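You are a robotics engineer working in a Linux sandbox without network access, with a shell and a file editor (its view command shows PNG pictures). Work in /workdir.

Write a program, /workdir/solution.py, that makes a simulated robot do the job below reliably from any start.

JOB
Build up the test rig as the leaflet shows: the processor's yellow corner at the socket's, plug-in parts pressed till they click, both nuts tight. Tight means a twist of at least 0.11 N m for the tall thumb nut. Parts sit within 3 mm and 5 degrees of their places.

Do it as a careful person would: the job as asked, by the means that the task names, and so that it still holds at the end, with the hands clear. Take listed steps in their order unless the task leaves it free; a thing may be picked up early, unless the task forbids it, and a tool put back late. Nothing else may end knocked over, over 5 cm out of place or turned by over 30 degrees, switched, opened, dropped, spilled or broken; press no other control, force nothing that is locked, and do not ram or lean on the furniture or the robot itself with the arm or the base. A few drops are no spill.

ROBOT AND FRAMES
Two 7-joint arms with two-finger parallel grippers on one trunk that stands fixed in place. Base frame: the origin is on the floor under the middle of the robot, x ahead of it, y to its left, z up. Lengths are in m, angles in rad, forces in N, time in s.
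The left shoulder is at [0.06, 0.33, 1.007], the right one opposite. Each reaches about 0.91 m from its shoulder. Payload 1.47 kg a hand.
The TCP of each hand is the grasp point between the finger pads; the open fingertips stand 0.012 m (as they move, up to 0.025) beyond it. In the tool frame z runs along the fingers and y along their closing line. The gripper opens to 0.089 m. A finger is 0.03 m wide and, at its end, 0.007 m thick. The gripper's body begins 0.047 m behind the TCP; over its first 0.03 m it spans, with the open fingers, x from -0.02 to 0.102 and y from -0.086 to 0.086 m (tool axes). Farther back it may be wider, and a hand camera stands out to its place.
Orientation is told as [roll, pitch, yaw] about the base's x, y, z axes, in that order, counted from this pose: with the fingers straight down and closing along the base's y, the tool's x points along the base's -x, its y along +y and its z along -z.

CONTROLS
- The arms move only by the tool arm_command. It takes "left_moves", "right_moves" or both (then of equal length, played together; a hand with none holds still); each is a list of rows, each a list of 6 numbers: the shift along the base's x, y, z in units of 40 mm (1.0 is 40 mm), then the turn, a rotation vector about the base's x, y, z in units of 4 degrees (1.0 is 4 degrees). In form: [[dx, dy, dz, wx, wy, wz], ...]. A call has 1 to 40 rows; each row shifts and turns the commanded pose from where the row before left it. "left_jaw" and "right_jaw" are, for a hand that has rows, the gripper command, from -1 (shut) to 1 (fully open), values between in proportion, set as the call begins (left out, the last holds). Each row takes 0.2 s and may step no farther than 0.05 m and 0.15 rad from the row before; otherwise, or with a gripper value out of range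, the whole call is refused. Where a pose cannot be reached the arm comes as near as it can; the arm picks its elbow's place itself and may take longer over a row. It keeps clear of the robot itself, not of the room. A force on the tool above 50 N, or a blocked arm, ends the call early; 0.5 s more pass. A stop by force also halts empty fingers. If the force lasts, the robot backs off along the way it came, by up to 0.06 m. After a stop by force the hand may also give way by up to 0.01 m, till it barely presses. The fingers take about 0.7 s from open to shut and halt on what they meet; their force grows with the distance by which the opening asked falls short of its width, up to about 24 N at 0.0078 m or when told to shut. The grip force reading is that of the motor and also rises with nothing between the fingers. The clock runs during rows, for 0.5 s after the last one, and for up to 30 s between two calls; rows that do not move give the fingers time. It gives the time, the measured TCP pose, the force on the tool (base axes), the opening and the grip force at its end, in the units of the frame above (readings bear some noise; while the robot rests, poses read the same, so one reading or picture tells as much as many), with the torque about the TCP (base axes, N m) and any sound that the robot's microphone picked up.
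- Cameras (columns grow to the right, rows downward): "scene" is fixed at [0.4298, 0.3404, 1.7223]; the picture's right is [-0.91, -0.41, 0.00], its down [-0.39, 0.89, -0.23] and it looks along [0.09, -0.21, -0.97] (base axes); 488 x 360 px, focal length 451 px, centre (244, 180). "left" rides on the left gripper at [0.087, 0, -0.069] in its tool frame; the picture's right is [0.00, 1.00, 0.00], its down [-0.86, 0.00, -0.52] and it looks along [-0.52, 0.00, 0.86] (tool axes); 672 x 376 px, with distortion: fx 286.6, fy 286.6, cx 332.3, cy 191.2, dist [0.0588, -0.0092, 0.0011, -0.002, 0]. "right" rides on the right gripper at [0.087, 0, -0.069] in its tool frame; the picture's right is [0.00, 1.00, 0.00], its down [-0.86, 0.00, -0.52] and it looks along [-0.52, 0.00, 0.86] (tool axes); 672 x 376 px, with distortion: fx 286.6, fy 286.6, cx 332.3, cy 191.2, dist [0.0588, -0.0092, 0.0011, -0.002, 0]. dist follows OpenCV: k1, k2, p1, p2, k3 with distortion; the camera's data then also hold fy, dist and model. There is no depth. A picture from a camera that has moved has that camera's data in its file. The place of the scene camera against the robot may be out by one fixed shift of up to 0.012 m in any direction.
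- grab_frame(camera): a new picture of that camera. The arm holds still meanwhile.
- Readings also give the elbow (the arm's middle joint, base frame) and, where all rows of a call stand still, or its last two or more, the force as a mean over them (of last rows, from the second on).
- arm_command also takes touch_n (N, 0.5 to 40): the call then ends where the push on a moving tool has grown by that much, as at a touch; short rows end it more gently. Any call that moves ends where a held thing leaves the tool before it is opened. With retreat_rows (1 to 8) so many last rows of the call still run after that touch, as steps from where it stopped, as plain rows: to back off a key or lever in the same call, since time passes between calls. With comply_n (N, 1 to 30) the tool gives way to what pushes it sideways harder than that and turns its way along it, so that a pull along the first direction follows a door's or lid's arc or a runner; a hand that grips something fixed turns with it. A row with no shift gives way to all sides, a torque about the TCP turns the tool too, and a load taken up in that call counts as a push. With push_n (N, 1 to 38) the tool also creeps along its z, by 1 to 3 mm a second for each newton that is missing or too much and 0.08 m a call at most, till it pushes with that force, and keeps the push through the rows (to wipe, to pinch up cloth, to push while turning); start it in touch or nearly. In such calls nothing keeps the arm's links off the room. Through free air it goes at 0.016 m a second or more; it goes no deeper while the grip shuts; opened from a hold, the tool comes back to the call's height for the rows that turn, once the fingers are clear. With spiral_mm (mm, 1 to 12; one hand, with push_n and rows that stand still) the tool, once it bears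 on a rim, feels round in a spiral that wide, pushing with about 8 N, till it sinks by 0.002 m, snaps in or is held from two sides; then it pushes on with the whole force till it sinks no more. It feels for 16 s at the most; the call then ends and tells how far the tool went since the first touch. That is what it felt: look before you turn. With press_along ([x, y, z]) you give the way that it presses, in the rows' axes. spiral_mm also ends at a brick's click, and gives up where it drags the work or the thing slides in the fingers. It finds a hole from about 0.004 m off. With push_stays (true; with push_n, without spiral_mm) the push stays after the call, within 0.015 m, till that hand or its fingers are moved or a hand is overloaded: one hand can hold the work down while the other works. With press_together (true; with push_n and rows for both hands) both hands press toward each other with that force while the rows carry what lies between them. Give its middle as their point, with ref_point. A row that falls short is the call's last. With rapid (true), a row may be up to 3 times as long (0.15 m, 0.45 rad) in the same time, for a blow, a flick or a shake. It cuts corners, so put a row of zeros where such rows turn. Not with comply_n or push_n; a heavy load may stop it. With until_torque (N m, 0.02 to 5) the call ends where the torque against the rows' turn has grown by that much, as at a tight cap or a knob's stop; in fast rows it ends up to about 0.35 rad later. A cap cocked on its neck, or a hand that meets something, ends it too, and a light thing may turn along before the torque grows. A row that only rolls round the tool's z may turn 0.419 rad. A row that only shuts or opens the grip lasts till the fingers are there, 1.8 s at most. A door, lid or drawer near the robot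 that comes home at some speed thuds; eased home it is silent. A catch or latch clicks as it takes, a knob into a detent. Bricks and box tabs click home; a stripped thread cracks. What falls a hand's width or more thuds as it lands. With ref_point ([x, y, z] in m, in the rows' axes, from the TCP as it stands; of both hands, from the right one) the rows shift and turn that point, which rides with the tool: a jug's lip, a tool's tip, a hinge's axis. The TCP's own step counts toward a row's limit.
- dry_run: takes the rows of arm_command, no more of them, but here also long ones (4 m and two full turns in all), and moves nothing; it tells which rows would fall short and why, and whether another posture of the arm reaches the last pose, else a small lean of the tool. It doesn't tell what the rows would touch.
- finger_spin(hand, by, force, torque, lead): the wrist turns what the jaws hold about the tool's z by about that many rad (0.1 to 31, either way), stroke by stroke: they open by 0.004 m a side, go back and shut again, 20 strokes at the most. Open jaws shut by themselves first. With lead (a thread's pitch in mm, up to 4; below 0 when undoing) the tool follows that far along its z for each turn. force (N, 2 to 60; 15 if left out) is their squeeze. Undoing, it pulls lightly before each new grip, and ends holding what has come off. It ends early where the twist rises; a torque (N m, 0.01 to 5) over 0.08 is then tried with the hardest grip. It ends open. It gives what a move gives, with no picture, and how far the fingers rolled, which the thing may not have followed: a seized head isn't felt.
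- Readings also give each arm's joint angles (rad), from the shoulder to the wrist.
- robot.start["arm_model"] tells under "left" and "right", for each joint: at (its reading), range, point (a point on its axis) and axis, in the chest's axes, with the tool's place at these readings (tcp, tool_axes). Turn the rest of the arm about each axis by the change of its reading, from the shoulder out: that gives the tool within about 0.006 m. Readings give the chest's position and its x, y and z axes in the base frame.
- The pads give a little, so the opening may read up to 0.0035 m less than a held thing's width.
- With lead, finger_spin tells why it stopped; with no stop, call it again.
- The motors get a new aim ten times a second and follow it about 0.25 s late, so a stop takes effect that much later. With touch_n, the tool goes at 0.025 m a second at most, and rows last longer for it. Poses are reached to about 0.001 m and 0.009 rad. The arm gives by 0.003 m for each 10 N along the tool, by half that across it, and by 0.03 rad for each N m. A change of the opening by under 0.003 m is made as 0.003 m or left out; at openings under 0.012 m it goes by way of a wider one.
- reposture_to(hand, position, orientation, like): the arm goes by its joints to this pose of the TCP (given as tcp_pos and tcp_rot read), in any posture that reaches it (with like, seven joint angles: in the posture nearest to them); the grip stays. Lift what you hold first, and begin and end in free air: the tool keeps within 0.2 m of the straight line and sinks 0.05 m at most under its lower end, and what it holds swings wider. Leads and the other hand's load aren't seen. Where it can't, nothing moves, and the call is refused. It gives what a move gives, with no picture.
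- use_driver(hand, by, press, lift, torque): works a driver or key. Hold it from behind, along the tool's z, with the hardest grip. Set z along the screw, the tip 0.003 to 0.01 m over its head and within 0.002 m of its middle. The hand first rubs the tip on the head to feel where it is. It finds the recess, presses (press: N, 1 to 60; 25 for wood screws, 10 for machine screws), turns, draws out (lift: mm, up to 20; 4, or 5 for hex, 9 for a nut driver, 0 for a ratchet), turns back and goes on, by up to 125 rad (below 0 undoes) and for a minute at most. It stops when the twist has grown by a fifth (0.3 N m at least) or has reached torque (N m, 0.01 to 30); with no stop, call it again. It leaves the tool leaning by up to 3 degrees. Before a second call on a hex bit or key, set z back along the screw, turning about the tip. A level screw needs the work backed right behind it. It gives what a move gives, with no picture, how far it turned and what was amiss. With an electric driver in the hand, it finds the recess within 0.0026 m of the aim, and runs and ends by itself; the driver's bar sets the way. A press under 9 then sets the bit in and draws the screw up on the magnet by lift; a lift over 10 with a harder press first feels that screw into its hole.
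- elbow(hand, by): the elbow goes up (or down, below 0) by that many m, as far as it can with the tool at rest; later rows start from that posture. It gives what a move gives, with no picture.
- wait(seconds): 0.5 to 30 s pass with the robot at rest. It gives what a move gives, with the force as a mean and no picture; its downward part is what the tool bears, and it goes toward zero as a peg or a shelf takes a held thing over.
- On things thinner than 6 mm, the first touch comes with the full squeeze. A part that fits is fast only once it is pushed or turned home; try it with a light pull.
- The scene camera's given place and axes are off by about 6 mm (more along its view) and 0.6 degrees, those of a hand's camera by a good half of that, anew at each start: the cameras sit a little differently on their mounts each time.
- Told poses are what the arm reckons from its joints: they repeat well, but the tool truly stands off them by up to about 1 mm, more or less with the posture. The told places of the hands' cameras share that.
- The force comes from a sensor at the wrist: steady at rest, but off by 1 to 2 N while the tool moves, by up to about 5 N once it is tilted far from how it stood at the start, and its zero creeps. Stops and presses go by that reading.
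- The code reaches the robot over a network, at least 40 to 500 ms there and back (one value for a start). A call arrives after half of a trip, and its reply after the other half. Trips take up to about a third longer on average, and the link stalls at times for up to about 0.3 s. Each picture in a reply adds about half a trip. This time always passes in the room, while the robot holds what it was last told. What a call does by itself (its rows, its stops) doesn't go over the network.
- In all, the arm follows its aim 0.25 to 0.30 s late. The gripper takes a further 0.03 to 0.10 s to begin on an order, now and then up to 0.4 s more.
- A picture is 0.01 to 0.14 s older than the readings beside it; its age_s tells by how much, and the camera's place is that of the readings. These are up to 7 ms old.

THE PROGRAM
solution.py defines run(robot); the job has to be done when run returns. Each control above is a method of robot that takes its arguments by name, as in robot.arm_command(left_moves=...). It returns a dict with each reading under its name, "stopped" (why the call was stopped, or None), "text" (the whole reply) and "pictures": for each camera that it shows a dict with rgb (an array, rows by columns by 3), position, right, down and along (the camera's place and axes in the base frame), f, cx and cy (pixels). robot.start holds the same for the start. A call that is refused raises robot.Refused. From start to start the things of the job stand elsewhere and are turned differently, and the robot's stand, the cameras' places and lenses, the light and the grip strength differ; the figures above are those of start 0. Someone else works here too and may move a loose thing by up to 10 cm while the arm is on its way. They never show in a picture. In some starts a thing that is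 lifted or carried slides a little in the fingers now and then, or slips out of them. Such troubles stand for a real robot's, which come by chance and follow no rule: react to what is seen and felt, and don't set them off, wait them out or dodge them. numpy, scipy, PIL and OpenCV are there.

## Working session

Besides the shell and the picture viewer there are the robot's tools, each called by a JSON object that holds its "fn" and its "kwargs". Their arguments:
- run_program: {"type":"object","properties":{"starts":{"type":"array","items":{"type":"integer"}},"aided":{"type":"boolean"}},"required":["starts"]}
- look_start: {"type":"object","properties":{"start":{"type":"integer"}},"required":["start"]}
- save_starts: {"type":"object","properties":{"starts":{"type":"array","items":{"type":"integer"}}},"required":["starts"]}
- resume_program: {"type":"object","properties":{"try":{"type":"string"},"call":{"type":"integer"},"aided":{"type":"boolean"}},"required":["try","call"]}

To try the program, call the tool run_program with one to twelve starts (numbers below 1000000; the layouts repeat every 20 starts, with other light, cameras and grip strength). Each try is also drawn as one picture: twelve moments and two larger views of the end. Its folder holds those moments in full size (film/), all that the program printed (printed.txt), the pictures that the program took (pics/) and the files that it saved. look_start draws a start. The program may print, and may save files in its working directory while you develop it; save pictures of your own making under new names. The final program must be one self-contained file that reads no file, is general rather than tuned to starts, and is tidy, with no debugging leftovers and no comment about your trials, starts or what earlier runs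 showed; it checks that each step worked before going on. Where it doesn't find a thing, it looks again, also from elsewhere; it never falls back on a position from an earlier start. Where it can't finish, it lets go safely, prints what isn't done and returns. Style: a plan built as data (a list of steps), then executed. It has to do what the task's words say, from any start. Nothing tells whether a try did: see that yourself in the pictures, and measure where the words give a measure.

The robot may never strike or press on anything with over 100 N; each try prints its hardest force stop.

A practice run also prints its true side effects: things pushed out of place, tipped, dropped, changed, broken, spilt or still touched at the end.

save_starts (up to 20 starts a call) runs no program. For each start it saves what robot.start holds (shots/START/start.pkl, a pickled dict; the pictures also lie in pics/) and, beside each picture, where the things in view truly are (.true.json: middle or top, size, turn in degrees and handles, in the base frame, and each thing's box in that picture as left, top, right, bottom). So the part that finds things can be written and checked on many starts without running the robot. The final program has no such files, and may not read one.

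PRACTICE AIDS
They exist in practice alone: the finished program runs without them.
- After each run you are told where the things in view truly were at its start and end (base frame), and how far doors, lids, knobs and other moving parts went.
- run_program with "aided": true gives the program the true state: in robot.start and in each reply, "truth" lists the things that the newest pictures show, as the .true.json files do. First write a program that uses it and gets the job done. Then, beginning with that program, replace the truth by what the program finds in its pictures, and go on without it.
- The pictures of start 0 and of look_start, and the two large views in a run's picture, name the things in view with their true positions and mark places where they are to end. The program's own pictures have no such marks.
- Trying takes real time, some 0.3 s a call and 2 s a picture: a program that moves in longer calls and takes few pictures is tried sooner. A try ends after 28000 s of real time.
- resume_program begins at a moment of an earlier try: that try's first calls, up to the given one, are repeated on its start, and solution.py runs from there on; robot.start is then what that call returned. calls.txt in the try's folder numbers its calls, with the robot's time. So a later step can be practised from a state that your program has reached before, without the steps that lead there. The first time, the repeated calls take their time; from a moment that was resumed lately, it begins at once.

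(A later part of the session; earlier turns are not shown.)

```bash
cd /workdir; rm -rf src_v16; cp -r src src_v16; ./mk.sh final; cp solution.py /tmp/final_v16.py; grep -n "note(\|_d(\|open(\|pickle\|truth\|trial\|start [0-9]" solution.py; python -m pyflakes solution.py 2>&1 | head; awk 'length>140' solution.py | wc -l; cat src/e_vision.py src/f_search.py src/g_plan.py
```

```text
2281 solution.py
python3.13: No module named pyflakes
1
# ---------------------------------------------------------------- vision

TABLE_GREY = 160.0  # pictures are scaled so that the bare table has this value
SHADED_TABLE = (138.0, 138.0, 138.0)
DIM_BRIGHTNESS = (np.eye(3) - 0.5 / 3).astype(np.float32)  # shadows change brightness more than hue


class View:
    """One picture, with its lens and the camera's pose."""

    def __init__(self, picture, tool, opening, mount, balance):
        self.tool, self.pose, self.fingers = tool, tool @ mount, fingers(tool, opening)
        self.image = picture["rgb"].astype(np.float32) * np.float32(balance)
        self.unhidden = None
        self.size = np.array(self.image.shape[1::-1])
        self.focal = picture["f"]
        self.lens = np.array([[self.focal, 0, picture["cx"]], [0, picture.get("fy", self.focal), picture["cy"]], [0, 0, 1]])
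        self.distortion = np.array(picture.get("dist", np.zeros(5)), float)

    def project(self, points):
        """Pixels of points; those that are far outside the picture get -1000."""
        x, y, z = np.moveaxis(apply(inverse(self.pose), points), -1, 0)
        outside = (z < 10) | (np.hypot(x, y) > 1.6 * z)
        z = np.where(outside, 1e6, z)
        x, y = x / z, y / z
        k1, k2, p1, p2, _ = self.distortion
        r2 = x * x + y * y
        radial = 1 + r2 * (k1 + k2 * r2)
        flat = np.stack([x * radial + 2 * p1 * x * y + p2 * (r2 + 2 * x * x),
                         y * radial + 2 * p2 * x * y + p1 * (r2 + 2 * y * y)], -1)
        return np.where(outside[..., None], -1000, flat * self.lens.diagonal()[:2] + self.lens[:2, 2])

    def inside(self, pixels, margin=0):
        return ((pixels >= margin) & (pixels <= self.size - 1 - margin)).all(-1)

    def shows(self, pixels):
        """Which pixels are in the picture and not hidden by the fingers."""
        if self.unhidden is None:
            coarse = np.stack(np.meshgrid(*[np.arange(1.5, size, 4) for size in self.size]), -1)
            self.unhidden = cv2.erode(np.float32(self.render(coarse, self.fingers)[2] < 0), np.ones((5, 5)))
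        return cv2.remap(self.unhidden, np.float32((pixels - 1.5) / 4), None, cv2.INTER_LINEAR) > 0.99

    def sample(self, pixels):
        return cv2.remap(self.image, pixels.astype(np.float32), None, cv2.INTER_LINEAR,
                         borderMode=cv2.BORDER_REPLICATE)

    def render(self, pixels, things):
        """Colour, depth and index of the thing that each pixel should show (-1 for the table)."""
        layout = pixels.shape[:-1]
        flat = cv2.undistortPoints(pixels.reshape(-1, 1, 2).astype(float), self.lens, self.distortion)[:, 0]
        rays = np.c_[flat, np.ones(len(flat))]
        colour = np.tile(SHADED_TABLE, (len(rays), 1))
        depth, owner = np.full(len(rays), 1e4), np.full(len(rays), -1)
        for index, thing in enumerate(things):
            to_camera = inverse(self.pose) @ thing.pose
            near = self._covered(flat, apply(to_camera, thing.shape.corners))
            if not len(near):
                continue
            eye, near_flat = inverse(to_camera)[:3, 3], flat[near]
            for prism in thing.shape.prisms:
                tried = near[self._covered(near_flat, apply(to_camera, prism.corners))]
                if not len(tried):
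                    continue
                slope = rays[tried] @ (to_camera[:3, :3] @ prism.normals.T) + 1e-12
                reach = (prism.offsets - prism.normals @ eye) / slope
                entries = np.where(slope < 0, reach, -np.inf)
                entry = entries.max(1)
                hit = (entry > 0) & (entry < np.where(slope > 0, reach, np.inf).min(1)) & (entry < depth[tried])
                light = np.interp(prism.normals @ thing.pose[2, :3], (0, 1), (thing.shape.side_light, 1))
                colour[tried[hit]] = light[entries[hit].argmax(1), None] * prism.colour
                depth[tried[hit]], owner[tried[hit]] = entry[hit], index
        return colour.reshape(*layout, 3), depth.reshape(layout), owner.reshape(layout)

    @staticmethod
    def _covered(flat, corners):
        if corners[:, 2].min() < 1:
            return np.arange(len(flat) if corners[:, 2].max() > 1 else 0)
        seen = corners[:, :2] / corners[:, 2:]
        (left, top), (right, bottom) = seen.min(0), seen.max(0)
        return np.flatnonzero((flat[:, 0] >= left) & (flat[:, 0] <= right) & (flat[:, 1] >= top) & (flat[:, 1] <= bottom))


class Edges:
    """A thing's visible edge points in one view, and how well each matches at shifts across its edge."""

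    PROFILE = np.arange(-4.75, 5, 0.5)  # pixels across an edge
    BLUR = np.exp(-0.5 * (np.arange(-2, 2.1, 0.5) / 0.85) ** 2)

    def __init__(self, view, thing, others, reach):
        shape, scene = thing.shape, [thing, *others, *view.fingers]
        to_eye = apply(inverse(thing.pose), view.pose[:3, 3]) - shape.points
        points = apply(thing.pose, shape.points)
        pixels = view.project(points)
        along = view.project(apply(thing.pose, shape.points + 0.1 * shape.tangents)) - pixels
        depths = apply(inverse(view.pose), points)[:, 2]
        facing = np.maximum(*[(to_eye * normals).sum(1) for normals in shape.faces]) > 0
        chosen = np.flatnonzero(facing & view.inside(pixels, 6) & (np.hypot(*along.T) * depths > 0.025 * view.focal))
        self.view, self.points = view, points[:0]
        if len(chosen):
            chosen = chosen[view.render(pixels[chosen], scene)[1] > depths[chosen] - 0.3]
        if not len(chosen):
            return
        pixels, along = pixels[chosen], along[chosen] / np.hypot(*along[chosen].T)[:, None]
        across = along[:, ::-1] * (1, -1)
        drawn, _, owner = view.render(pixels[:, None] + across[:, None] * self.PROFILE[:, None], scene)
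        middle = len(self.PROFILE) // 2
        clear = (np.linalg.norm(drawn[:, middle] - drawn[:, middle - 1], axis=1) > 18) & (owner <= len(others)).all(1)
        self.chosen, self.points, self.pixels, self.across = chosen[clear], points[chosen[clear]], pixels[clear], across[clear]
        if len(self.points):
            self._match(drawn[clear], along[clear], reach)

    def _match(self, drawn, along, reach):
        windows = np.lib.stride_tricks.sliding_window_view
        expected = windows(drawn @ DIM_BRIGHTNESS, len(self.BLUR), 1) @ (self.BLUR / self.BLUR.sum())
        expected -= expected.mean(1, keepdims=True)
        width, steps = expected.shape[1], int(2 * reach) + 1
        offsets = (np.arange(width + 2 * steps) - (width - 1) / 2 - steps) * 0.5
        line = self.pixels[:, None] + self.across[:, None] * offsets[:, None]
        seen = np.mean([self.view.sample(line + k * along[:, None]) for k in (-1, 0, 1)], 0) @ DIM_BRIGHTNESS
        seen = windows(seen, width, 1)
        seen = seen - seen.mean(-1, keepdims=True)
        energy = (expected ** 2).sum((1, 2))[:, None]
        self.scores = np.einsum("nskw,nwk->ns", seen, expected) / np.sqrt(
            energy * ((seen ** 2).sum((2, 3)) + 0.03 * energy + 3 * width * 1.2 ** 2))
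        self.shifts = np.arange(-steps, steps + 1) * 0.5
        before, here, after = self.scores[:, :-2], self.scores[:, 1:-1], self.scores[:, 2:]
        self.strengths = np.where((here > before) & (here >= after), np.clip((here - 0.5) / 0.4, 0, 1) ** 2, 0)
        self.peaks = self.shifts[1:-1] + 0.25 * (after - before) / np.maximum(2 * here - before - after, 1e-6)

    def travel(self, motion):
        """How many pixels across their edges a motion takes the points."""
        return ((self.view.project(apply(motion, self.points)) - self.pixels) * self.across).sum(-1)

    def pull(self, moved, width):
        """For each point, the way left to the matching peaks near it, and their weight."""
        ways = self.peaks - moved[:, None]
        weights = self.strengths * np.exp(-0.5 * (ways / width) ** 2)
        total = weights.sum(1) + 1e-9
        return (weights * ways).sum(1) / total, total / (total + 0.15) * weights.max(1) ** 0.25


@dataclass
class Fit:
    motion: np.ndarray  # takes the things to where they are seen
    change: np.ndarray  # the same as a twist of the frame that the fit went by
    information: np.ndarray  # on that twist
    quality: float  # how well the edges in view match, 0 to 1
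    count: int  # how many edge points are in view

    def move(self, things):
        for thing in things:
            thing.pose = self.motion @ thing.pose


def moved(things, motion):
    return [Thing(thing.name, thing.shape, motion @ thing.pose) for thing in things]


def fit(things, views, others, spread, about=None, reaches=(6, 3, 2)):
    """Moves a rigid group onto its edges in the views, with six spreads (mm, degrees) as the prior.

    The spreads are counted in the frame `about`, by default the base's axes at the first thing's middle.
    """
    about = at(*things[0].middle) if about is None else about
    prior = np.diag(1 / (np.array(spread) * (1, 1, 1, DEG, DEG, DEG)) ** 2)
    nudges = np.diag([0.01] * 3 + [1e-4] * 3)
    six, information = np.zeros(6), np.zeros((6, 6))
    for reach in reaches:
        drawn_at = about @ twist(six)
        group = moved(things, drawn_at @ inverse(about))
        sets = [Edges(view, thing, [other for other in (*group, *others) if other is not thing], reach)
                for view in views for thing in group]
        sets = [edges for edges in sets if len(edges.points)]
        if not sets:
            return Fit(np.eye(4), np.zeros(6), np.zeros((6, 6)), 0.0, 0)

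        def travels(change):
            return [edges.travel(about @ twist(change) @ inverse(drawn_at)) for edges in sets]

        jacobian = np.array([np.concatenate(travels(six + nudge)) / nudge.max() for nudge in nudges]).T
        for width in np.geomspace(0.6 * reach, 0.6, 8):
            ways, weights = np.hstack([edges.pull(gone, width) for edges, gone in zip(sets, travels(six))])
            weights /= 0.8 ** 2 * max(1, len(weights) / 300)
            information = jacobian.T * weights @ jacobian
            six = six + np.linalg.solve(information + prior, jacobian.T @ (weights * ways) - prior @ six)
    matches = np.concatenate([(edges.scores * (np.abs(edges.shifts - gone[:, None]) < 0.8)).max(1)
                              for edges, gone in zip(sets, travels(six))])
    quality = float(np.clip((matches - 0.3) / 0.5, 0, 1).mean())
    return Fit(about @ twist(six) @ inverse(about), six, information, quality, len(matches))


# ---------------------------------------------------------------- searching the table

CELL = 2.0
AREA = np.array([(160.0, -460.0), (960.0, 560.0)])
CELLS = np.stack(np.meshgrid(*[np.arange(*AREA[:, k], CELL) for k in (0, 1)], indexing="ij"), -1)


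def contrast(colours):
    """How colours differ from the table's, in brightness and in two kinds of hue."""
    logs = np.log((colours + 25) / (TABLE_GREY + 25))
    return (logs @ np.array([(0.2, 0.2, 0.2), (1.4, -1.4, 0), (0.6, 0.6, -1.2)]).T).astype(np.float32)


def mosaic(views, height):
    """The contrast seen from straight above at one height over the table, and where anything was seen."""
    points = np.dstack([CELLS, np.full(CELLS.shape[:2], TABLE_Z + height)])
    total, weights = np.zeros(points.shape, np.float32), np.zeros(points.shape[:2], np.float32)
    for view in views:
        pixels = view.project(points)
        rays = view.pose[:3, 3] - points
        distances = np.linalg.norm(rays, axis=2)
        weight = (rays[..., 2] / distances) ** 14 * (300 / distances) ** 2 * view.shows(pixels)
        total += weight[..., None] * contrast(view.sample(pixels))
        weights += weight
    return total / (weights[..., None] + 1e-12), weights > 1e-4


def top_view(things):
    """The contrast that things show from above, round the base's origin, and which cells they and their border cover."""
    outlines = [(apply(thing.pose, prism.corners), prism.colour) for thing in things for prism in thing.shape.prisms]
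    half = int(max(np.hypot(*corners[:, :2].T).max() for corners, _ in outlines) / CELL) + 5
    canvas = np.full((4 * (2 * half + 1),) * 2 + (4,), (*SHADED_TABLE, 0), np.float32)
    for corners, colour in sorted(outlines, key=lambda outline: outline[0][:, 2].max()):
        pixels = np.round((corners[:, 1::-1] / CELL + half + 0.5) * 4 - 0.5).astype(np.int32)
        cv2.fillConvexPoly(canvas, cv2.convexHull(pixels), (*colour, 1))
    canvas = cv2.resize(canvas, (2 * half + 1,) * 2, interpolation=cv2.INTER_AREA)
    return contrast(canvas[..., :3]), cv2.dilate(np.float32(canvas[..., 3] > 0.2), np.ones((7, 7)))


def sharpened(contrasts):
    """Contrasts with their grain smoothed and the broad shadows and glare taken out."""
    contrasts = cv2.GaussianBlur(contrasts, (0, 0), 0.8)
    contrasts[..., 0] = 1.5 * (contrasts[..., 0] - 0.75 * cv2.GaussianBlur(contrasts[..., 0], (0, 0), 6))
    return contrasts


def sightings(things, views, yaws, count, allowed=True):
    """The best matches for a group of things that is given about the base's origin, as (match, pose of that origin)."""
    corners = apply(things[0].pose, things[0].shape.corners)
    seen = sharpened(mosaic(views, 0.6 * corners[:, 2].max())[0])
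    energy = (seen ** 2).sum(2)
    best, best_yaw = np.full(energy.shape, -1.0), np.zeros(energy.shape)
    for yaw in yaws:
        drawn, cover = top_view(moved(things, at(yaw=yaw)))
        drawn = sharpened(drawn) * cover[..., None]
        shared = sum(cv2.filter2D(seen[..., k], -1, drawn[..., k], borderType=cv2.BORDER_CONSTANT) for k in range(3))
        match = 2 * shared / (cv2.filter2D(energy, -1, cover, borderType=cv2.BORDER_CONSTANT) + (drawn ** 2).sum())
        best_yaw[match > best] = yaw
        best = np.maximum(best, match)
    best, found = np.where(allowed, best, -1), []
    for _ in range(count):
        cell = np.unravel_index(best.argmax(), best.shape)
        found.append((best[cell], at(*CELLS[cell], TABLE_Z, best_yaw[cell])))
        best[np.linalg.norm(CELLS - CELLS[cell], axis=2) < 0.3 * CELL * len(cover)] = -1
    return found


def best_views(views, place, count=2):
    """The views that show a place nearest and most nearly from above."""
    def worth(view):
        ray = view.pose[:3, 3] - place
        return ray[2] / length(ray) ** 2 * view.shows(view.project(place[None, None])).item()

    return [view for view in sorted(views, key=worth, reverse=True)[:count] if worth(view) > 0]


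def search(things, views, others, allowed=True):
    """Where on the table a group given about the base's origin is seen, and how surely (0 to 1)."""
    results = [(0.0, None)]
    steps = int(np.clip(np.hypot(*things[0].vertices[:, :2].T).max(), 18, 60))
    found = [entry for half in (0, 180) for entry in sightings(things, views, half + np.arange(-90, 90, 360 / steps), 3, allowed)]
    for match, origin in sorted(found, key=lambda entry: -entry[0]):
        if match > max(0.25, max(result[0] for result in results)):
            group = moved(things, origin)
            seen = fit(group, best_views(views, group[0].middle), others, (6, 6, 0.01, 0.01, 0.01, 6), reaches=(7, 4, 2))
            results.append((match * seen.quality, seen.motion @ origin))
    return max(results, key=lambda result: result[0])


# ---------------------------------------------------------------- the plan


@dataclass
class Hold:
    """Two faces to close on. In `frame` they lie across y and span x to either side and z from floor to top."""
    frame: np.ndarray
    width: float
    half: float
    floor: float
    top: float

    def pointing(self, flip, lean):
        """The pose of fingertips that point at the middle of the hold."""
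        return self.frame @ tool_pose((0, 0, (self.floor + self.top) / 2), flip, lean)


def holds(turns, width, half, floor, top, x=0.0, y=0.0):
    return [Hold(at(x, y, 0, turn), width, half, floor, top) for turn in turns]


@dataclass
class Step:
    """One part of the leaflet: where it is kept, how it is held, where it goes and how it is fixed there."""
    name: str
    shape: Shape
    store: str  # "table", "tray" or "holder"
    stored: np.ndarray  # its pose there
    holds: list
    seat: np.ndarray  # in the rig's frame
    fixing: str  # "lay", "drop", "screw" or "plug"
    lead_in: float  # the height over the seat at which it meets its rim, stud or slot
    period: int = 360  # it fits as well when turned by this many degrees
    button_on_top: bool = False

    @property
    def stands(self):
        """Whether the part can be set down upright on the table."""
        return self.store == "table" or self.fixing == "drop"

    def seats(self, rig):
        """The poses in which the part may end."""
        return [rig.pose @ self.seat @ at(yaw=yaw) for yaw in range(0, 360, self.period)]


PLAN = [
    Step("long heat sink", LONG_SINK, "table", turned(y=90),
         holds([0], 48.2, 5.9, 4, 18) + holds([90], 11.8, 24, 5, 18), at(15, 12, 20.5), "plug", 2.3, 180),
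    Step("square heat sink", SQUARE_SINK, "table", at(), holds([0, 90], 28, 14, 5, 14.8), at(55, -22, 20.5), "plug", 2.3, 90),
    Step("processor", PROCESSOR, "tray", at(0, 0, 18), holds([0, 90], 40.3, 20, -0.6, 4.6), at(-36, 12, 22.4), "drop", 5),
    Step("cooler", COOLER, "table", at(), holds([90], 55, 27, 10, 23.7), at(-36, 12, 27.4), "lay", 11.6, 180),
    Step("first thumb nut", NUT, "tray", at(*PEGS[0], 8), holds([0, 45, 90, 135], 17.8, 4, 23.5, 32.7),
         at(-36, 54, 30.6), "screw", 8.4, 45),
    Step("second thumb nut", NUT, "tray", at(*PEGS[1], 8), holds([0, 45, 90, 135], 17.8, 4, 23.5, 32.7),
         at(-36, -30, 30.6), "screw", 8.4, 45),
    Step("fan", FAN, "table", at(), holds([0, 90], 50, 22, 4.8, 11.5), at(-36, 12, 48), "plug", 3.1, 90),
    Step("first memory module", MEMORY, "holder", at(21.9, 0, 8), holds([90], 5.7, 30, 14, 34),
         at(-30, -62, 20.9, 90), "plug", 5),
    Step("second memory module", MEMORY, "holder", at(-20.1, 0, 8), holds([90], 5.7, 30, 14, 34),
         at(-30, -84, 20.9, 90), "plug", 5),
    Step("clock module", CLOCK, "holder", at(-70.2, -37, 8), holds([90], 5.2, 8, 12, 32, x=-1.8),
         at(-96, -36, 20.8), "plug", 6),
    Step("code display", DISPLAY, "holder", at(-70.2, 43, 8), holds([90], 5.8, 9.7, 13, 29.4, x=-2.05),
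         at(-96, 3, 20.8), "plug", 6),
    Step("start module", STARTER, "holder", at(-120.2, -37, 8), holds([0, 90], 13.9, 7, 9.5, 19.4),
         at(-96, 38, 20.8), "plug", 6, 180, button_on_top=True),
    Step("beeper", BEEPER, "holder", at(-120.2, 43, 8), holds([15, 105], 13.2, 3, 9.5, 21.3),  # on its flats
         at(-96, 72, 20.8), "plug", 6, 180),
    Step("graphics card", GRAPHICS, "holder", at(120, 6, 8),  # its second hold lies between its two neighbours there
         holds([90], 12.6, 30, 35, 60, x=-5.5, y=-2) + holds([90], 12.6, 12, 45, 60, x=-5.5, y=-23),
         at(99, 18, 21), "plug", 6.9),
    Step("network card", NETWORK, "holder", at(68.1, 38, 8), holds([90], 2.7, 12, 20, 50, x=-0.55, y=-10),
         at(60, 54, 21), "plug", 6.9),
    Step("flash drive", FLASH, "holder", at(68.1, -47, 8), holds([90], 4.6, 10.7, 55, 80),
         at(66, -73, 20.9), "plug", 5),
]
```

{"fn": "run_program", "kwargs": {"starts": [60,61,62,63,64,65,66,67,68,69]}}

```text
start 60: the program ran to its end; ended at 1295 s after 512 calls; force stops 0; side effects: none; picture: runs/036_start60/film.png
truly, at the start (base frame, m): test rig middle [0.565, 0.115, 0.76], turned -90.0 degrees; test processor middle [0.426, -0.039, 0.76], turned -91.0 degrees; processor cooler middle [0.551, -0.089, 0.752], turned 20.0 degrees; memory module middle [0.544, 0.324, 0.765], turned 178.0 degrees; memory module middle [0.586, 0.323, 0.765], turned 178.0 degrees; graphics card middle [0.679, 0.32, 0.783], turned -92.0 degrees; network card middle [0.628, 0.355, 0.778], turned -92.0 degrees; flash drive middle [0.63, 0.274, 0.788], turned -92.0 degrees; round beeper middle [0.446, 0.37, 0.758], turned -92.0 degrees; start module middle [0.443, 0.29, 0.759], turned -92.0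 degrees; code display middle [0.494, 0.369, 0.765], turned -92.0 degrees; clock module middle [0.491, 0.289, 0.765], turned -92.0 degrees; square heat sink middle [0.412, 0.15, 0.747], turned -100.0 degrees; long heat sink middle [0.746, -0.027, 0.746], turned 117.0 degrees; tall thumb nut middle [0.405, -0.09, 0.764], turned 89.0 degrees; tall thumb nut middle [0.442, -0.126, 0.764], turned 89.0 degrees
truly, at the end (base frame, m): test rig middle [0.564, 0.115, 0.76], turned -90.0 degrees; processor cooler middle [0.529, 0.127, 0.779], turned 90.0 degrees; memory module middle [0.535, 0.031, 0.778], turned -90.0 degrees; memory module middle [0.535, 0.053, 0.778], turned -90.0 degrees; graphics card middle [0.659, 0.127, 0.796], turned -90.0 degrees; network card middle [0.619, 0.165, 0.791], turned -90.0 degrees; flash drive middle [0.631, 0.042, 0.801], turned -90.0 degrees; round beeper middle [0.468, 0.187, 0.771], turned -90.0 degrees; start module middle [0.468, 0.153, 0.771], turned -90.0 degrees; code display middle [0.467, 0.118, 0.778], turned -90.0 degrees; clock module middle [0.467, 0.079, 0.778], turned -90.0 degrees; square heat sink middle [0.62, 0.093, 0.767], turned -180.0 degrees; long heat sink middle [0.579, 0.127, 0.769], turned 90.0 degrees; tall thumb nut middle [0.528, 0.169, 0.787], turned 106.0 degrees; tall thumb nut middle [0.529, 0.085, 0.787], turned -73.0 degrees; cooler fan middle [0.529, 0.127, 0.794], turned -90.0 degrees

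start 61: the program ran to its end; ended at 1272 s after 536 calls; force stops 0; side effects: none; picture: runs/036_start61/film.png
truly, at the start (base frame, m): test rig middle [0.465, -0.035, 0.76], turned -90.0 degrees; test processor middle [0.31, -0.186, 0.76], turned -92.0 degrees; processor cooler middle [0.407, -0.24, 0.752], turned 102.0 degrees; memory module middle [0.433, 0.181, 0.765], turned -177.0 degrees; memory module middle [0.475, 0.183, 0.765], turned -177.0 degrees; graphics card middle [0.568, 0.187, 0.783], turned -87.0 degrees; network card middle [0.514, 0.218, 0.778], turned -87.0 degrees; flash drive middle [0.522, 0.138, 0.788], turned -87.0 degrees; round beeper middle [0.332, 0.22, 0.758], turned -87.0 degrees; start module middle [0.335, 0.14, 0.759], turned -87.0 degrees; code display middle [0.379, 0.222, 0.765], turned -87.0 degrees; clock module middle [0.383, 0.142, 0.765], turned -87.0 degrees; square heat sink middle [0.498, -0.213, 0.747], turned 92.0 degrees; long heat sink middle [0.629, -0.093, 0.746], turned 45.0 degrees; tall thumb nut middle [0.288, -0.236, 0.764], turned 88.0 degrees; tall thumb nut middle [0.324, -0.273, 0.764], turned 88.0 degrees
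truly, at the end (base frame, m): test rig middle [0.464, -0.035, 0.76], turned -90.0 degrees; processor cooler middle [0.429, -0.023, 0.779], turned -90.0 degrees; memory module middle [0.434, -0.119, 0.778], turned -90.0 degrees; memory module middle [0.434, -0.097, 0.778], turned -90.0 degrees; graphics card middle [0.559, -0.023, 0.796], turned -90.0 degrees; network card middle [0.519, 0.015, 0.791], turned -90.0 degrees; flash drive middle [0.53, -0.108, 0.801], turned -90.0 degrees; round beeper middle [0.368, 0.037, 0.771], turned 91.0 degrees; start module middle [0.368, 0.003, 0.771], turned 88.0 degrees; code display middle [0.366, -0.032, 0.778], turned -90.0 degrees; clock module middle [0.367, -0.071, 0.778], turned -91.0 degrees; square heat sink middle [0.519, -0.057, 0.767], turned 90.0 degrees; long heat sink middle [0.479, -0.023, 0.769], turned 90.0 degrees; tall thumb nut middle [0.428, 0.019, 0.787], turned 61.0 degrees; tall thumb nut middle [0.428, -0.065, 0.787], turned 72.0 degrees; cooler fan middle [0.429, -0.023, 0.794], turned 0.0 degrees
start module: it is not in its place
start module: it is not in its place

start 62: the program ran to its end; ended at 1304 s after 569 calls; force stops 0; side effects: none; picture: runs/036_start62/film.png
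truly, at the start (base frame, m): test rig middle [0.459, 0.067, 0.76], turned -87.0 degrees; test processor middle [0.307, -0.102, 0.76], turned -86.0 degrees; processor cooler middle [0.497, -0.118, 0.752], turned -115.0 degrees; memory module middle [0.462, 0.286, 0.765], turned -180.0 degrees; memory module middle [0.504, 0.286, 0.765], turned -180.0 degrees; graphics card middle [0.597, 0.286, 0.783], turned -90.0 degrees; network card middle [0.545, 0.32, 0.778], turned -90.0 degrees; flash drive middle [0.55, 0.239, 0.788], turned -90.0 degrees; round beeper middle [0.362, 0.328, 0.758], turned -90.0 degrees; start module middle [0.363, 0.248, 0.759], turned -90.0 degrees; code display middle [0.41, 0.328, 0.765], turned -90.0 degrees; clock module middle [0.411, 0.248, 0.765], turned -90.0 degrees; square heat sink middle [0.639, 0.026, 0.747], turned 44.0 degrees; long heat sink middle [0.694, -0.142, 0.746], turned 102.0 degrees; tall thumb nut middle [0.291, -0.154, 0.764], turned 94.0 degrees; tall thumb nut middle [0.332, -0.187, 0.764], turned 94.0 degrees
truly, at the end (base frame, m): test rig middle [0.459, 0.067, 0.76], turned -88.0 degrees; processor cooler middle [0.422, 0.078, 0.779], turned -88.0 degrees; memory module middle [0.433, -0.019, 0.778], turned -87.0 degrees; memory module middle [0.432, 0.003, 0.778], turned -88.0 degrees; graphics card middle [0.553, 0.083, 0.796], turned -88.0 degrees; network card middle [0.512, 0.119, 0.791], turned -87.0 degrees; flash drive middle [0.528, -0.003, 0.801], turned -87.0 degrees; round beeper middle [0.36, 0.134, 0.771], turned -87.0 degrees; start module middle [0.361, 0.101, 0.771], turned -87.0 degrees; code display middle [0.361, 0.065, 0.778], turned -87.0 degrees; clock module middle [0.363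, 0.027, 0.778], turned -88.0 degrees; square heat sink middle [0.515, 0.047, 0.767], turned 93.0 degrees; long heat sink middle [0.473, 0.079, 0.769], turned 92.0 degrees; tall thumb nut middle [0.421, 0.119, 0.787], turned -73.0 degrees; tall thumb nut middle [0.424, 0.035, 0.787], turned 125.0 degrees; cooler fan middle [0.422, 0.078, 0.794], turned 2.0 degrees
fan: it slipped out of the fingers
fan: it slipped out of the fingers

start 63: the program ran to its end; ended at 1524 s after 558 calls; force stops 0; side effects: none; picture: runs/036_start63/film.png
truly, at the start (base frame, m): test rig middle [0.405, 0.067, 0.76], turned -88.0 degrees; test processor middle [0.27, -0.092, 0.76], turned -90.0 degrees; processor cooler middle [0.378, -0.146, 0.752], turned -105.0 degrees; memory module middle [0.436, 0.276, 0.765], turned -180.0 degrees; memory module middle [0.478, 0.276, 0.765], turned -180.0 degrees; graphics card middle [0.571, 0.276, 0.783], turned -90.0 degrees; network card middle [0.518, 0.309, 0.778], turned -90.0 degrees; flash drive middle [0.523, 0.229, 0.788], turned -90.0 degrees; round beeper middle [0.336, 0.319, 0.758], turned -90.0 degrees; start module middle [0.336, 0.239, 0.759], turned -90.0 degrees; code display middle [0.384, 0.319, 0.765], turned -90.0 degrees; clock module middle [0.384, 0.239, 0.765], turned -90.0 degrees; square heat sink middle [0.595, 0.137, 0.747], turned 3.0 degrees; long heat sink middle [0.602, 0.062, 0.746], turned -114.0 degrees; tall thumb nut middle [0.25, -0.143, 0.764], turned 90.0 degrees; tall thumb nut middle [0.288, -0.179, 0.764], turned 90.0 degrees
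truly, at the end (base frame, m): test rig middle [0.405, 0.066, 0.76], turned -88.0 degrees; processor cooler middle [0.369, 0.077, 0.779], turned -88.0 degrees; memory module middle [0.378, -0.019, 0.778], turned -88.0 degrees; memory module middle [0.377, 0.003, 0.778], turned -88.0 degrees; graphics card middle [0.499, 0.082, 0.796], turned -88.0 degrees; network card middle [0.458, 0.118, 0.791], turned -88.0 degrees; flash drive middle [0.473, -0.004, 0.801], turned -88.0 degrees; round beeper middle [0.306, 0.135, 0.771], turned -88.0 degrees; start module middle [0.307, 0.101, 0.771], turned -88.0 degrees; code display middle [0.307, 0.066, 0.778], turned -88.0 degrees; clock module middle [0.309, 0.027, 0.778], turned -89.0 degrees; square heat sink middle [0.461, 0.047, 0.767], turned 2.0 degrees; long heat sink middle [0.419, 0.079, 0.769], turned 92.0 degrees; tall thumb nut middle [0.367, 0.119, 0.787], turned 62.0 degrees; tall thumb nut middle [0.37, 0.035, 0.787], turned 66.0 degrees; cooler fan middle [0.369, 0.077, 0.794], turned 2.0 degrees
long heat sink: it slipped out of the fingers
graphics card: it slipped out of the fingers

start 64: the program ran to its end; ended at 1935 s after 658 calls; force stops 0; side effects: none; picture: runs/036_start64/film.png
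truly, at the start (base frame, m): test rig middle [0.597, 0.076, 0.76], turned -89.0 degrees; test processor middle [0.505, -0.103, 0.76], turned -87.0 degrees; processor cooler middle [0.653, -0.112, 0.752], turned 114.0 degrees; memory module middle [0.63, 0.301, 0.765], turned -179.0 degrees; memory module middle [0.672, 0.302, 0.765], turned -179.0 degrees; graphics card middle [0.764, 0.304, 0.783], turned -89.0 degrees; network card middle [0.711, 0.336, 0.778], turned -89.0 degrees; flash drive middle [0.718, 0.256, 0.788], turned -89.0 degrees; round beeper middle [0.529, 0.342, 0.758], turned -89.0 degrees; start module middle [0.531, 0.262, 0.759], turned -89.0 degrees; code display middle [0.577, 0.343, 0.765], turned -89.0 degrees; clock module middle [0.579, 0.263, 0.765], turned -89.0 degrees; square heat sink middle [0.811, -0.179, 0.747], turned -59.0 degrees; long heat sink middle [0.784, 0.124, 0.746], turned -164.0 degrees; tall thumb nut middle [0.488, -0.155, 0.764], turned 93.0 degrees; tall thumb nut middle [0.528, -0.19, 0.764], turned 93.0 degrees
truly, at the end (base frame, m): test rig middle [0.579, 0.083, 0.76], turned -96.0 degrees; processor cooler middle [0.544, 0.099, 0.779], turned 84.0 degrees; memory module middle [0.63, 0.301, 0.765], turned -179.0 degrees; memory module middle [0.672, 0.302, 0.765], turned -179.0 degrees; graphics card middle [0.764, 0.304, 0.783], turned -89.0 degrees; network card middle [0.711, 0.336, 0.778], turned -89.0 degrees; flash drive middle [0.718, 0.256, 0.788], turned -89.0 degrees; start module middle [0.531, 0.262, 0.759], turned -89.0 degrees; code display middle [0.577, 0.343, 0.765], turned -89.0 degrees; clock module middle [0.579, 0.263, 0.765], turned -89.0 degrees; square heat sink middle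 [0.631, 0.056, 0.767], turned 174.0 degrees; long heat sink middle [0.595, 0.094, 0.769], turned -96.0 degrees; tall thumb nut middle [0.549, 0.141, 0.787], turned -81.0 degrees; tall thumb nut middle [0.54, 0.057, 0.791], turned -143.0 degrees; cooler fan middle [0.767, -0.107, 0.746], turned 141.0 degrees; card holder middle [0.65, 0.301, 0.748], turned -89.0 degrees
square heat sink: it slipped out of the fingers
second thumb nut: it is not in its seat
second thumb nut: it did not come up
second thumb nut: the left arm fell short
second thumb nut: it slipped out of the fingers
second thumb nut: it did not come up
second thumb nut: it slipped out of the fingers
second thumb nut: it slipped out of the fingers
second thumb nut: it slipped out of the fingers
second thumb nut: it slipped out of the fingers
second thumb nut: it slipped out of the fingers
second thumb nut: it did not come up
second thumb nut: it slipped out of the fingers
Stopped at the second thumb nut: 14 attempts failed. Not done: second thumb nut, fan, first memory module, second memory module, clock module, code display, start module, beeper, graphics card, network card, flash drive.

start 65: the program ran to its end; ended at 1428 s after 523 calls; force stops 0; side effects: none; picture: runs/036_start65/film.png
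truly, at the start (base frame, m): test rig middle [0.546, -0.032, 0.76], turned -89.0 degrees; test processor middle [0.443, -0.204, 0.76], turned -93.0 degrees; processor cooler middle [0.535, -0.218, 0.752], turned -91.0 degrees; memory module middle [0.567, 0.181, 0.765], turned 176.0 degrees; memory module middle [0.609, 0.178, 0.765], turned 176.0 degrees; graphics card middle [0.701, 0.172, 0.783], turned -94.0 degrees; network card middle [0.651, 0.209, 0.778], turned -94.0 degrees; flash drive middle [0.65, 0.129, 0.788], turned -94.0 degrees; round beeper middle [0.47, 0.23, 0.758], turned -94.0 degrees; start module middle [0.464, 0.151, 0.759], turned -94.0 degrees; code display middle [0.517, 0.227, 0.765], turned -94.0 degrees; clock module middle [0.513, 0.148, 0.765], turned -94.0 degrees; square heat sink middle [0.702, -0.016, 0.747], turned -15.0 degrees; long heat sink middle [0.715, -0.196, 0.746], turned 51.0 degrees; tall thumb nut middle [0.421, -0.253, 0.764], turned 87.0 degrees; tall thumb nut middle [0.457, -0.291, 0.764], turned 87.0 degrees
truly, at the end (base frame, m): test rig middle [0.546, -0.033, 0.76], turned -90.0 degrees; processor cooler middle [0.51, -0.021, 0.779], turned -90.0 degrees; memory module middle [0.517, -0.117, 0.778], turned -90.0 degrees; memory module middle [0.516, -0.095, 0.778], turned -90.0 degrees; graphics card middle [0.64, -0.02, 0.796], turned -90.0 degrees; network card middle [0.601, 0.018, 0.791], turned -90.0 degrees; flash drive middle [0.612, -0.105, 0.801], turned -90.0 degrees; round beeper middle [0.449, 0.039, 0.771], turned 90.0 degrees; start module middle [0.45, 0.005, 0.771], turned 90.0 degrees; code display middle [0.448, -0.03, 0.778], turned -90.0 degrees; clock module middle [0.449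, -0.069, 0.778], turned -90.0 degrees; square heat sink middle [0.601, -0.054, 0.767], turned 91.0 degrees; long heat sink middle [0.561, -0.02, 0.769], turned 90.0 degrees; tall thumb nut middle [0.51, 0.021, 0.787], turned -29.0 degrees; tall thumb nut middle [0.51, -0.063, 0.787], turned 61.0 degrees; cooler fan middle [0.51, -0.021, 0.794], turned 90.0 degrees
square heat sink: the square heat sink is not where it was

start 66: the program ran to its end; ended at 801 s after 298 calls; force stops 0; side effects: rig nut0 on the floor; picture: runs/036_start66/film.png
truly, at the start (base frame, m): test rig middle [0.6, -0.083, 0.76], turned -89.0 degrees; test processor middle [0.42, -0.196, 0.76], turned -88.0 degrees; processor cooler middle [0.52, -0.292, 0.752], turned -98.0 degrees; memory module middle [0.581, 0.143, 0.765], turned 179.0 degrees; memory module middle [0.623, 0.142, 0.765], turned 179.0 degrees; graphics card middle [0.715, 0.14, 0.783], turned -91.0 degrees; network card middle [0.664, 0.174, 0.778], turned -91.0 degrees; flash drive middle [0.667, 0.094, 0.788], turned -91.0 degrees; round beeper middle [0.482, 0.188, 0.758], turned -91.0 degrees; start module middle [0.48, 0.108, 0.759], turned -91.0 degrees; code display middle [0.53, 0.187, 0.765], turned -91.0 degrees; clock module middle [0.528, 0.107, 0.765], turned -91.0 degrees; square heat sink middle [0.729, -0.315, 0.747], turned -70.0 degrees; long heat sink middle [0.732, -0.259, 0.746], turned 153.0 degrees; tall thumb nut middle [0.402, -0.248, 0.764], turned 92.0 degrees; tall thumb nut middle [0.441, -0.282, 0.764], turned 92.0 degrees
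truly, at the end (base frame, m): test rig middle [0.6, -0.083, 0.76], turned -89.0 degrees; processor cooler middle [0.565, -0.071, 0.779], turned 91.0 degrees; memory module middle [0.581, 0.143, 0.765], turned 179.0 degrees; memory module middle [0.623, 0.142, 0.765], turned 179.0 degrees; graphics card middle [0.715, 0.14, 0.783], turned -91.0 degrees; network card middle [0.664, 0.174, 0.778], turned -91.0 degrees; flash drive middle [0.667, 0.094, 0.788], turned -91.0 degrees; round beeper middle [0.482, 0.188, 0.758], turned -91.0 degrees; start module middle [0.48, 0.108, 0.759], turned -91.0 degrees; code display middle [0.53, 0.187, 0.765], turned -91.0 degrees; clock module middle [0.528, 0.107, 0.765], turned -91.0 degrees; square heat sink middle [0.656, -0.104, 0.767], turned 1.0 degrees; long heat sink middle [0.615, -0.071, 0.769], turned -89.0 degrees; cooler fan middle [0.646, -0.269, 0.746], turned -59.0 degrees; processor holder middle [0.421, -0.234, 0.749], turned -88.0 degrees; drive comb middle [0.65, 0.575, 0.748], turned -90.0 degrees
first thumb nut: it slipped out of the fingers
second thumb nut: it is not in its place
Stopped at the second thumb nut: it cannot be found. Not done: second thumb nut, fan, first memory module, second memory module, clock module, code display, start module, beeper, graphics card, network card, flash drive.

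start 67: the program ran to its end; ended at 1364 s after 534 calls; force stops 0; side effects: none; picture: runs/036_start67/film.png
truly, at the start (base frame, m): test rig middle [0.587, 0.063, 0.76], turned -90.0 degrees; test processor middle [0.458, -0.098, 0.76], turned -82.0 degrees; processor cooler middle [0.584, -0.136, 0.752], turned -84.0 degrees; memory module middle [0.633, 0.282, 0.765], turned -174.0 degrees; memory module middle [0.675, 0.286, 0.765], turned -174.0 degrees; graphics card middle [0.767, 0.296, 0.783], turned -84.0 degrees; network card middle [0.711, 0.324, 0.778], turned -84.0 degrees; flash drive middle [0.724, 0.244, 0.788], turned -84.0 degrees; round beeper middle [0.529, 0.314, 0.758], turned -84.0 degrees; start module middle [0.537, 0.235, 0.759], turned -84.0 degrees; code display middle [0.576, 0.319, 0.765], turned -84.0 degrees; clock module middle [0.585, 0.24, 0.765], turned -84.0 degrees; square heat sink middle [0.789, -0.042, 0.747], turned 94.0 degrees; long heat sink middle [0.733, -0.155, 0.746], turned 5.0 degrees; tall thumb nut middle [0.445, -0.152, 0.764], turned 98.0 degrees; tall thumb nut middle [0.487, -0.182, 0.764], turned 97.0 degrees
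truly, at the end (base frame, m): test rig middle [0.587, 0.062, 0.76], turned -90.0 degrees; processor cooler middle [0.552, 0.075, 0.779], turned -90.0 degrees; memory module middle [0.557, -0.022, 0.778], turned -90.0 degrees; memory module middle [0.557, 0.0, 0.778], turned -90.0 degrees; graphics card middle [0.681, 0.075, 0.796], turned -90.0 degrees; network card middle [0.642, 0.112, 0.791], turned -90.0 degrees; flash drive middle [0.653, -0.01, 0.801], turned -90.0 degrees; round beeper middle [0.491, 0.134, 0.771], turned -90.0 degrees; start module middle [0.491, 0.1, 0.771], turned -91.0 degrees; code display middle [0.489, 0.065, 0.778], turned -90.0 degrees; clock module middle [0.489, 0.026, 0.778], turned -90.0 degrees; square heat sink middle [0.642, 0.041, 0.767], turned 90.0 degrees; long heat sink middle [0.602, 0.074, 0.769], turned -90.0 degrees; tall thumb nut middle [0.551, 0.116, 0.787], turned -87.0 degrees; tall thumb nut middle [0.551, 0.032, 0.787], turned -3.0 degrees; cooler fan middle [0.552, 0.075, 0.794], turned 0.0 degrees
second thumb nut: it slipped out of the fingers

start 68: the program ran to its end; ended at 1244 s after 525 calls; force stops 0; side effects: none; picture: runs/036_start68/film.png
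truly, at the start (base frame, m): test rig middle [0.42, -0.032, 0.76], turned -89.0 degrees; test processor middle [0.329, -0.199, 0.76], turned -100.0 degrees; processor cooler middle [0.451, -0.222, 0.752], turned -18.0 degrees; memory module middle [0.408, 0.191, 0.765], turned 177.0 degrees; memory module middle [0.45, 0.189, 0.765], turned 177.0 degrees; graphics card middle [0.542, 0.185, 0.783], turned -93.0 degrees; network card middle [0.492, 0.221, 0.778], turned -93.0 degrees; flash drive middle [0.492, 0.14, 0.788], turned -93.0 degrees; round beeper middle [0.31, 0.239, 0.758], turned -93.0 degrees; start module middle [0.306, 0.159, 0.759], turned -93.0 degrees; code display middle [0.358, 0.237, 0.765], turned -93.0 degrees; clock module middle [0.354, 0.157, 0.765], turned -93.0 degrees; square heat sink middle [0.575, -0.203, 0.747], turned -124.0 degrees; long heat sink middle [0.583, -0.019, 0.746], turned 95.0 degrees; tall thumb nut middle [0.3, -0.246, 0.764], turned 80.0 degrees; tall thumb nut middle [0.331, -0.288, 0.764], turned 80.0 degrees
truly, at the end (base frame, m): test rig middle [0.419, -0.033, 0.76], turned -89.0 degrees; processor cooler middle [0.383, -0.022, 0.779], turned 91.0 degrees; memory module middle [0.39, -0.117, 0.778], turned -89.0 degrees; memory module middle [0.39, -0.095, 0.778], turned -89.0 degrees; graphics card middle [0.513, -0.018, 0.796], turned -89.0 degrees; network card middle [0.472, 0.018, 0.791], turned -89.0 degrees; flash drive middle [0.486, -0.104, 0.801], turned -89.0 degrees; round beeper middle [0.321, 0.037, 0.771], turned 91.0 degrees; start module middle [0.322, 0.003, 0.771], turned 91.0 degrees; code display middle [0.321, -0.032, 0.778], turned -89.0 degrees; clock module middle [0.322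, -0.07, 0.778], turned -89.0 degrees; square heat sink middle [0.474, -0.053, 0.767], turned -179.0 degrees; long heat sink middle [0.433, -0.02, 0.769], turned 91.0 degrees; tall thumb nut middle [0.381, 0.021, 0.787], turned 63.0 degrees; tall thumb nut middle [0.383, -0.063, 0.787], turned 62.0 degrees; cooler fan middle [0.383, -0.022, 0.794], turned -89.0 degrees
fan: the fan is not where it was

start 69: the program ran to its end; ended at 1719 s after 655 calls; force stops 0; side effects: none; picture: runs/036_start69/film.png
truly, at the start (base frame, m): test rig middle [0.417, 0.07, 0.76], turned -91.0 degrees; test processor middle [0.283, -0.087, 0.76], turned -90.0 degrees; processor cooler middle [0.392, -0.155, 0.752], turned -93.0 degrees; memory module middle [0.43, 0.286, 0.765], turned -177.0 degrees; memory module middle [0.472, 0.288, 0.765], turned -177.0 degrees; graphics card middle [0.564, 0.293, 0.783], turned -87.0 degrees; network card middle [0.51, 0.324, 0.778], turned -87.0 degrees; flash drive middle [0.519, 0.244, 0.788], turned -87.0 degrees; round beeper middle [0.328, 0.324, 0.758], turned -87.0 degrees; start module middle [0.332, 0.244, 0.759], turned -87.0 degrees; code display middle [0.375, 0.326, 0.765], turned -87.0 degrees; clock module middle [0.38, 0.246, 0.765], turned -87.0 degrees; square heat sink middle [0.258, 0.045, 0.747], turned 30.0 degrees; long heat sink middle [0.365, -0.071, 0.746], turned 16.0 degrees; tall thumb nut middle [0.263, -0.138, 0.764], turned 90.0 degrees; tall thumb nut middle [0.301, -0.174, 0.764], turned 90.0 degrees
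truly, at the end (base frame, m): test rig middle [0.417, 0.069, 0.76], turned -90.0 degrees; processor cooler middle [0.381, 0.082, 0.779], turned -90.0 degrees; memory module middle [0.386, -0.015, 0.778], turned -90.0 degrees; memory module middle [0.386, 0.007, 0.778], turned -90.0 degrees; graphics card middle [0.511, 0.081, 0.796], turned -90.0 degrees; network card middle [0.472, 0.119, 0.791], turned -90.0 degrees; flash drive middle [0.482, -0.004, 0.801], turned -90.0 degrees; round beeper middle [0.321, 0.142, 0.771], turned -90.0 degrees; start module middle [0.321, 0.108, 0.771], turned -90.0 degrees; code display middle [0.319, 0.073, 0.778], turned -91.0 degrees; clock module middle [0.318, 0.034, 0.778], turned -90.0 degrees; square heat sink middle [0.471, 0.047, 0.767], turned 0.0 degrees; long heat sink middle [0.432, 0.081, 0.769], turned -90.0 degrees; tall thumb nut middle [0.381, 0.124, 0.787], turned -95.0 degrees; tall thumb nut middle [0.38, 0.04, 0.787], turned 107.0 degrees; cooler fan middle [0.381, 0.082, 0.794], turned 179.0 degrees
first thumb nut: it slipped out of the fingers
clock module: it slipped out of the fingers
network card: it slipped out of the fingers
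```

```bash
cd /workdir; cat runs/036_start66/printed.txt; wc -l runs/036_start66/calls.txt; ls runs/036_start66/pics | wc -l; ls runs/036_start66/; grep -n "finger_spin" runs/036_start64/calls.txt; grep -n "finger_spin" runs/036_start66/calls.txt
```

```text
first thumb nut: it slipped out of the fingers
second thumb nut: it is not in its place
Stopped at the second thumb nut: it cannot be found. Not done: second thumb nut, fan, first memory module, second memory module, clock module, code display, start module, beeper, graphics card, network card, flash drive.
298 runs/036_start66/calls.txt
212
calls.txt
film
film.png
pics
printed.txt
solution.py
214:214 517.0 s finger_spin
216:216 563.4 s finger_spin
218:218 602.9 s finger_spin
220:220 637.7 s finger_spin
221:221 648.6 s finger_spin
255:255 734.7 s finger_spin
256:256 736.9 s finger_spin
210:210 455.5 s finger_spin
212:212 494.7 s finger_spin
214:214 541.9 s finger_spin
216:216 569.5 s finger_spin
217:217 580.6 s finger_spin
```

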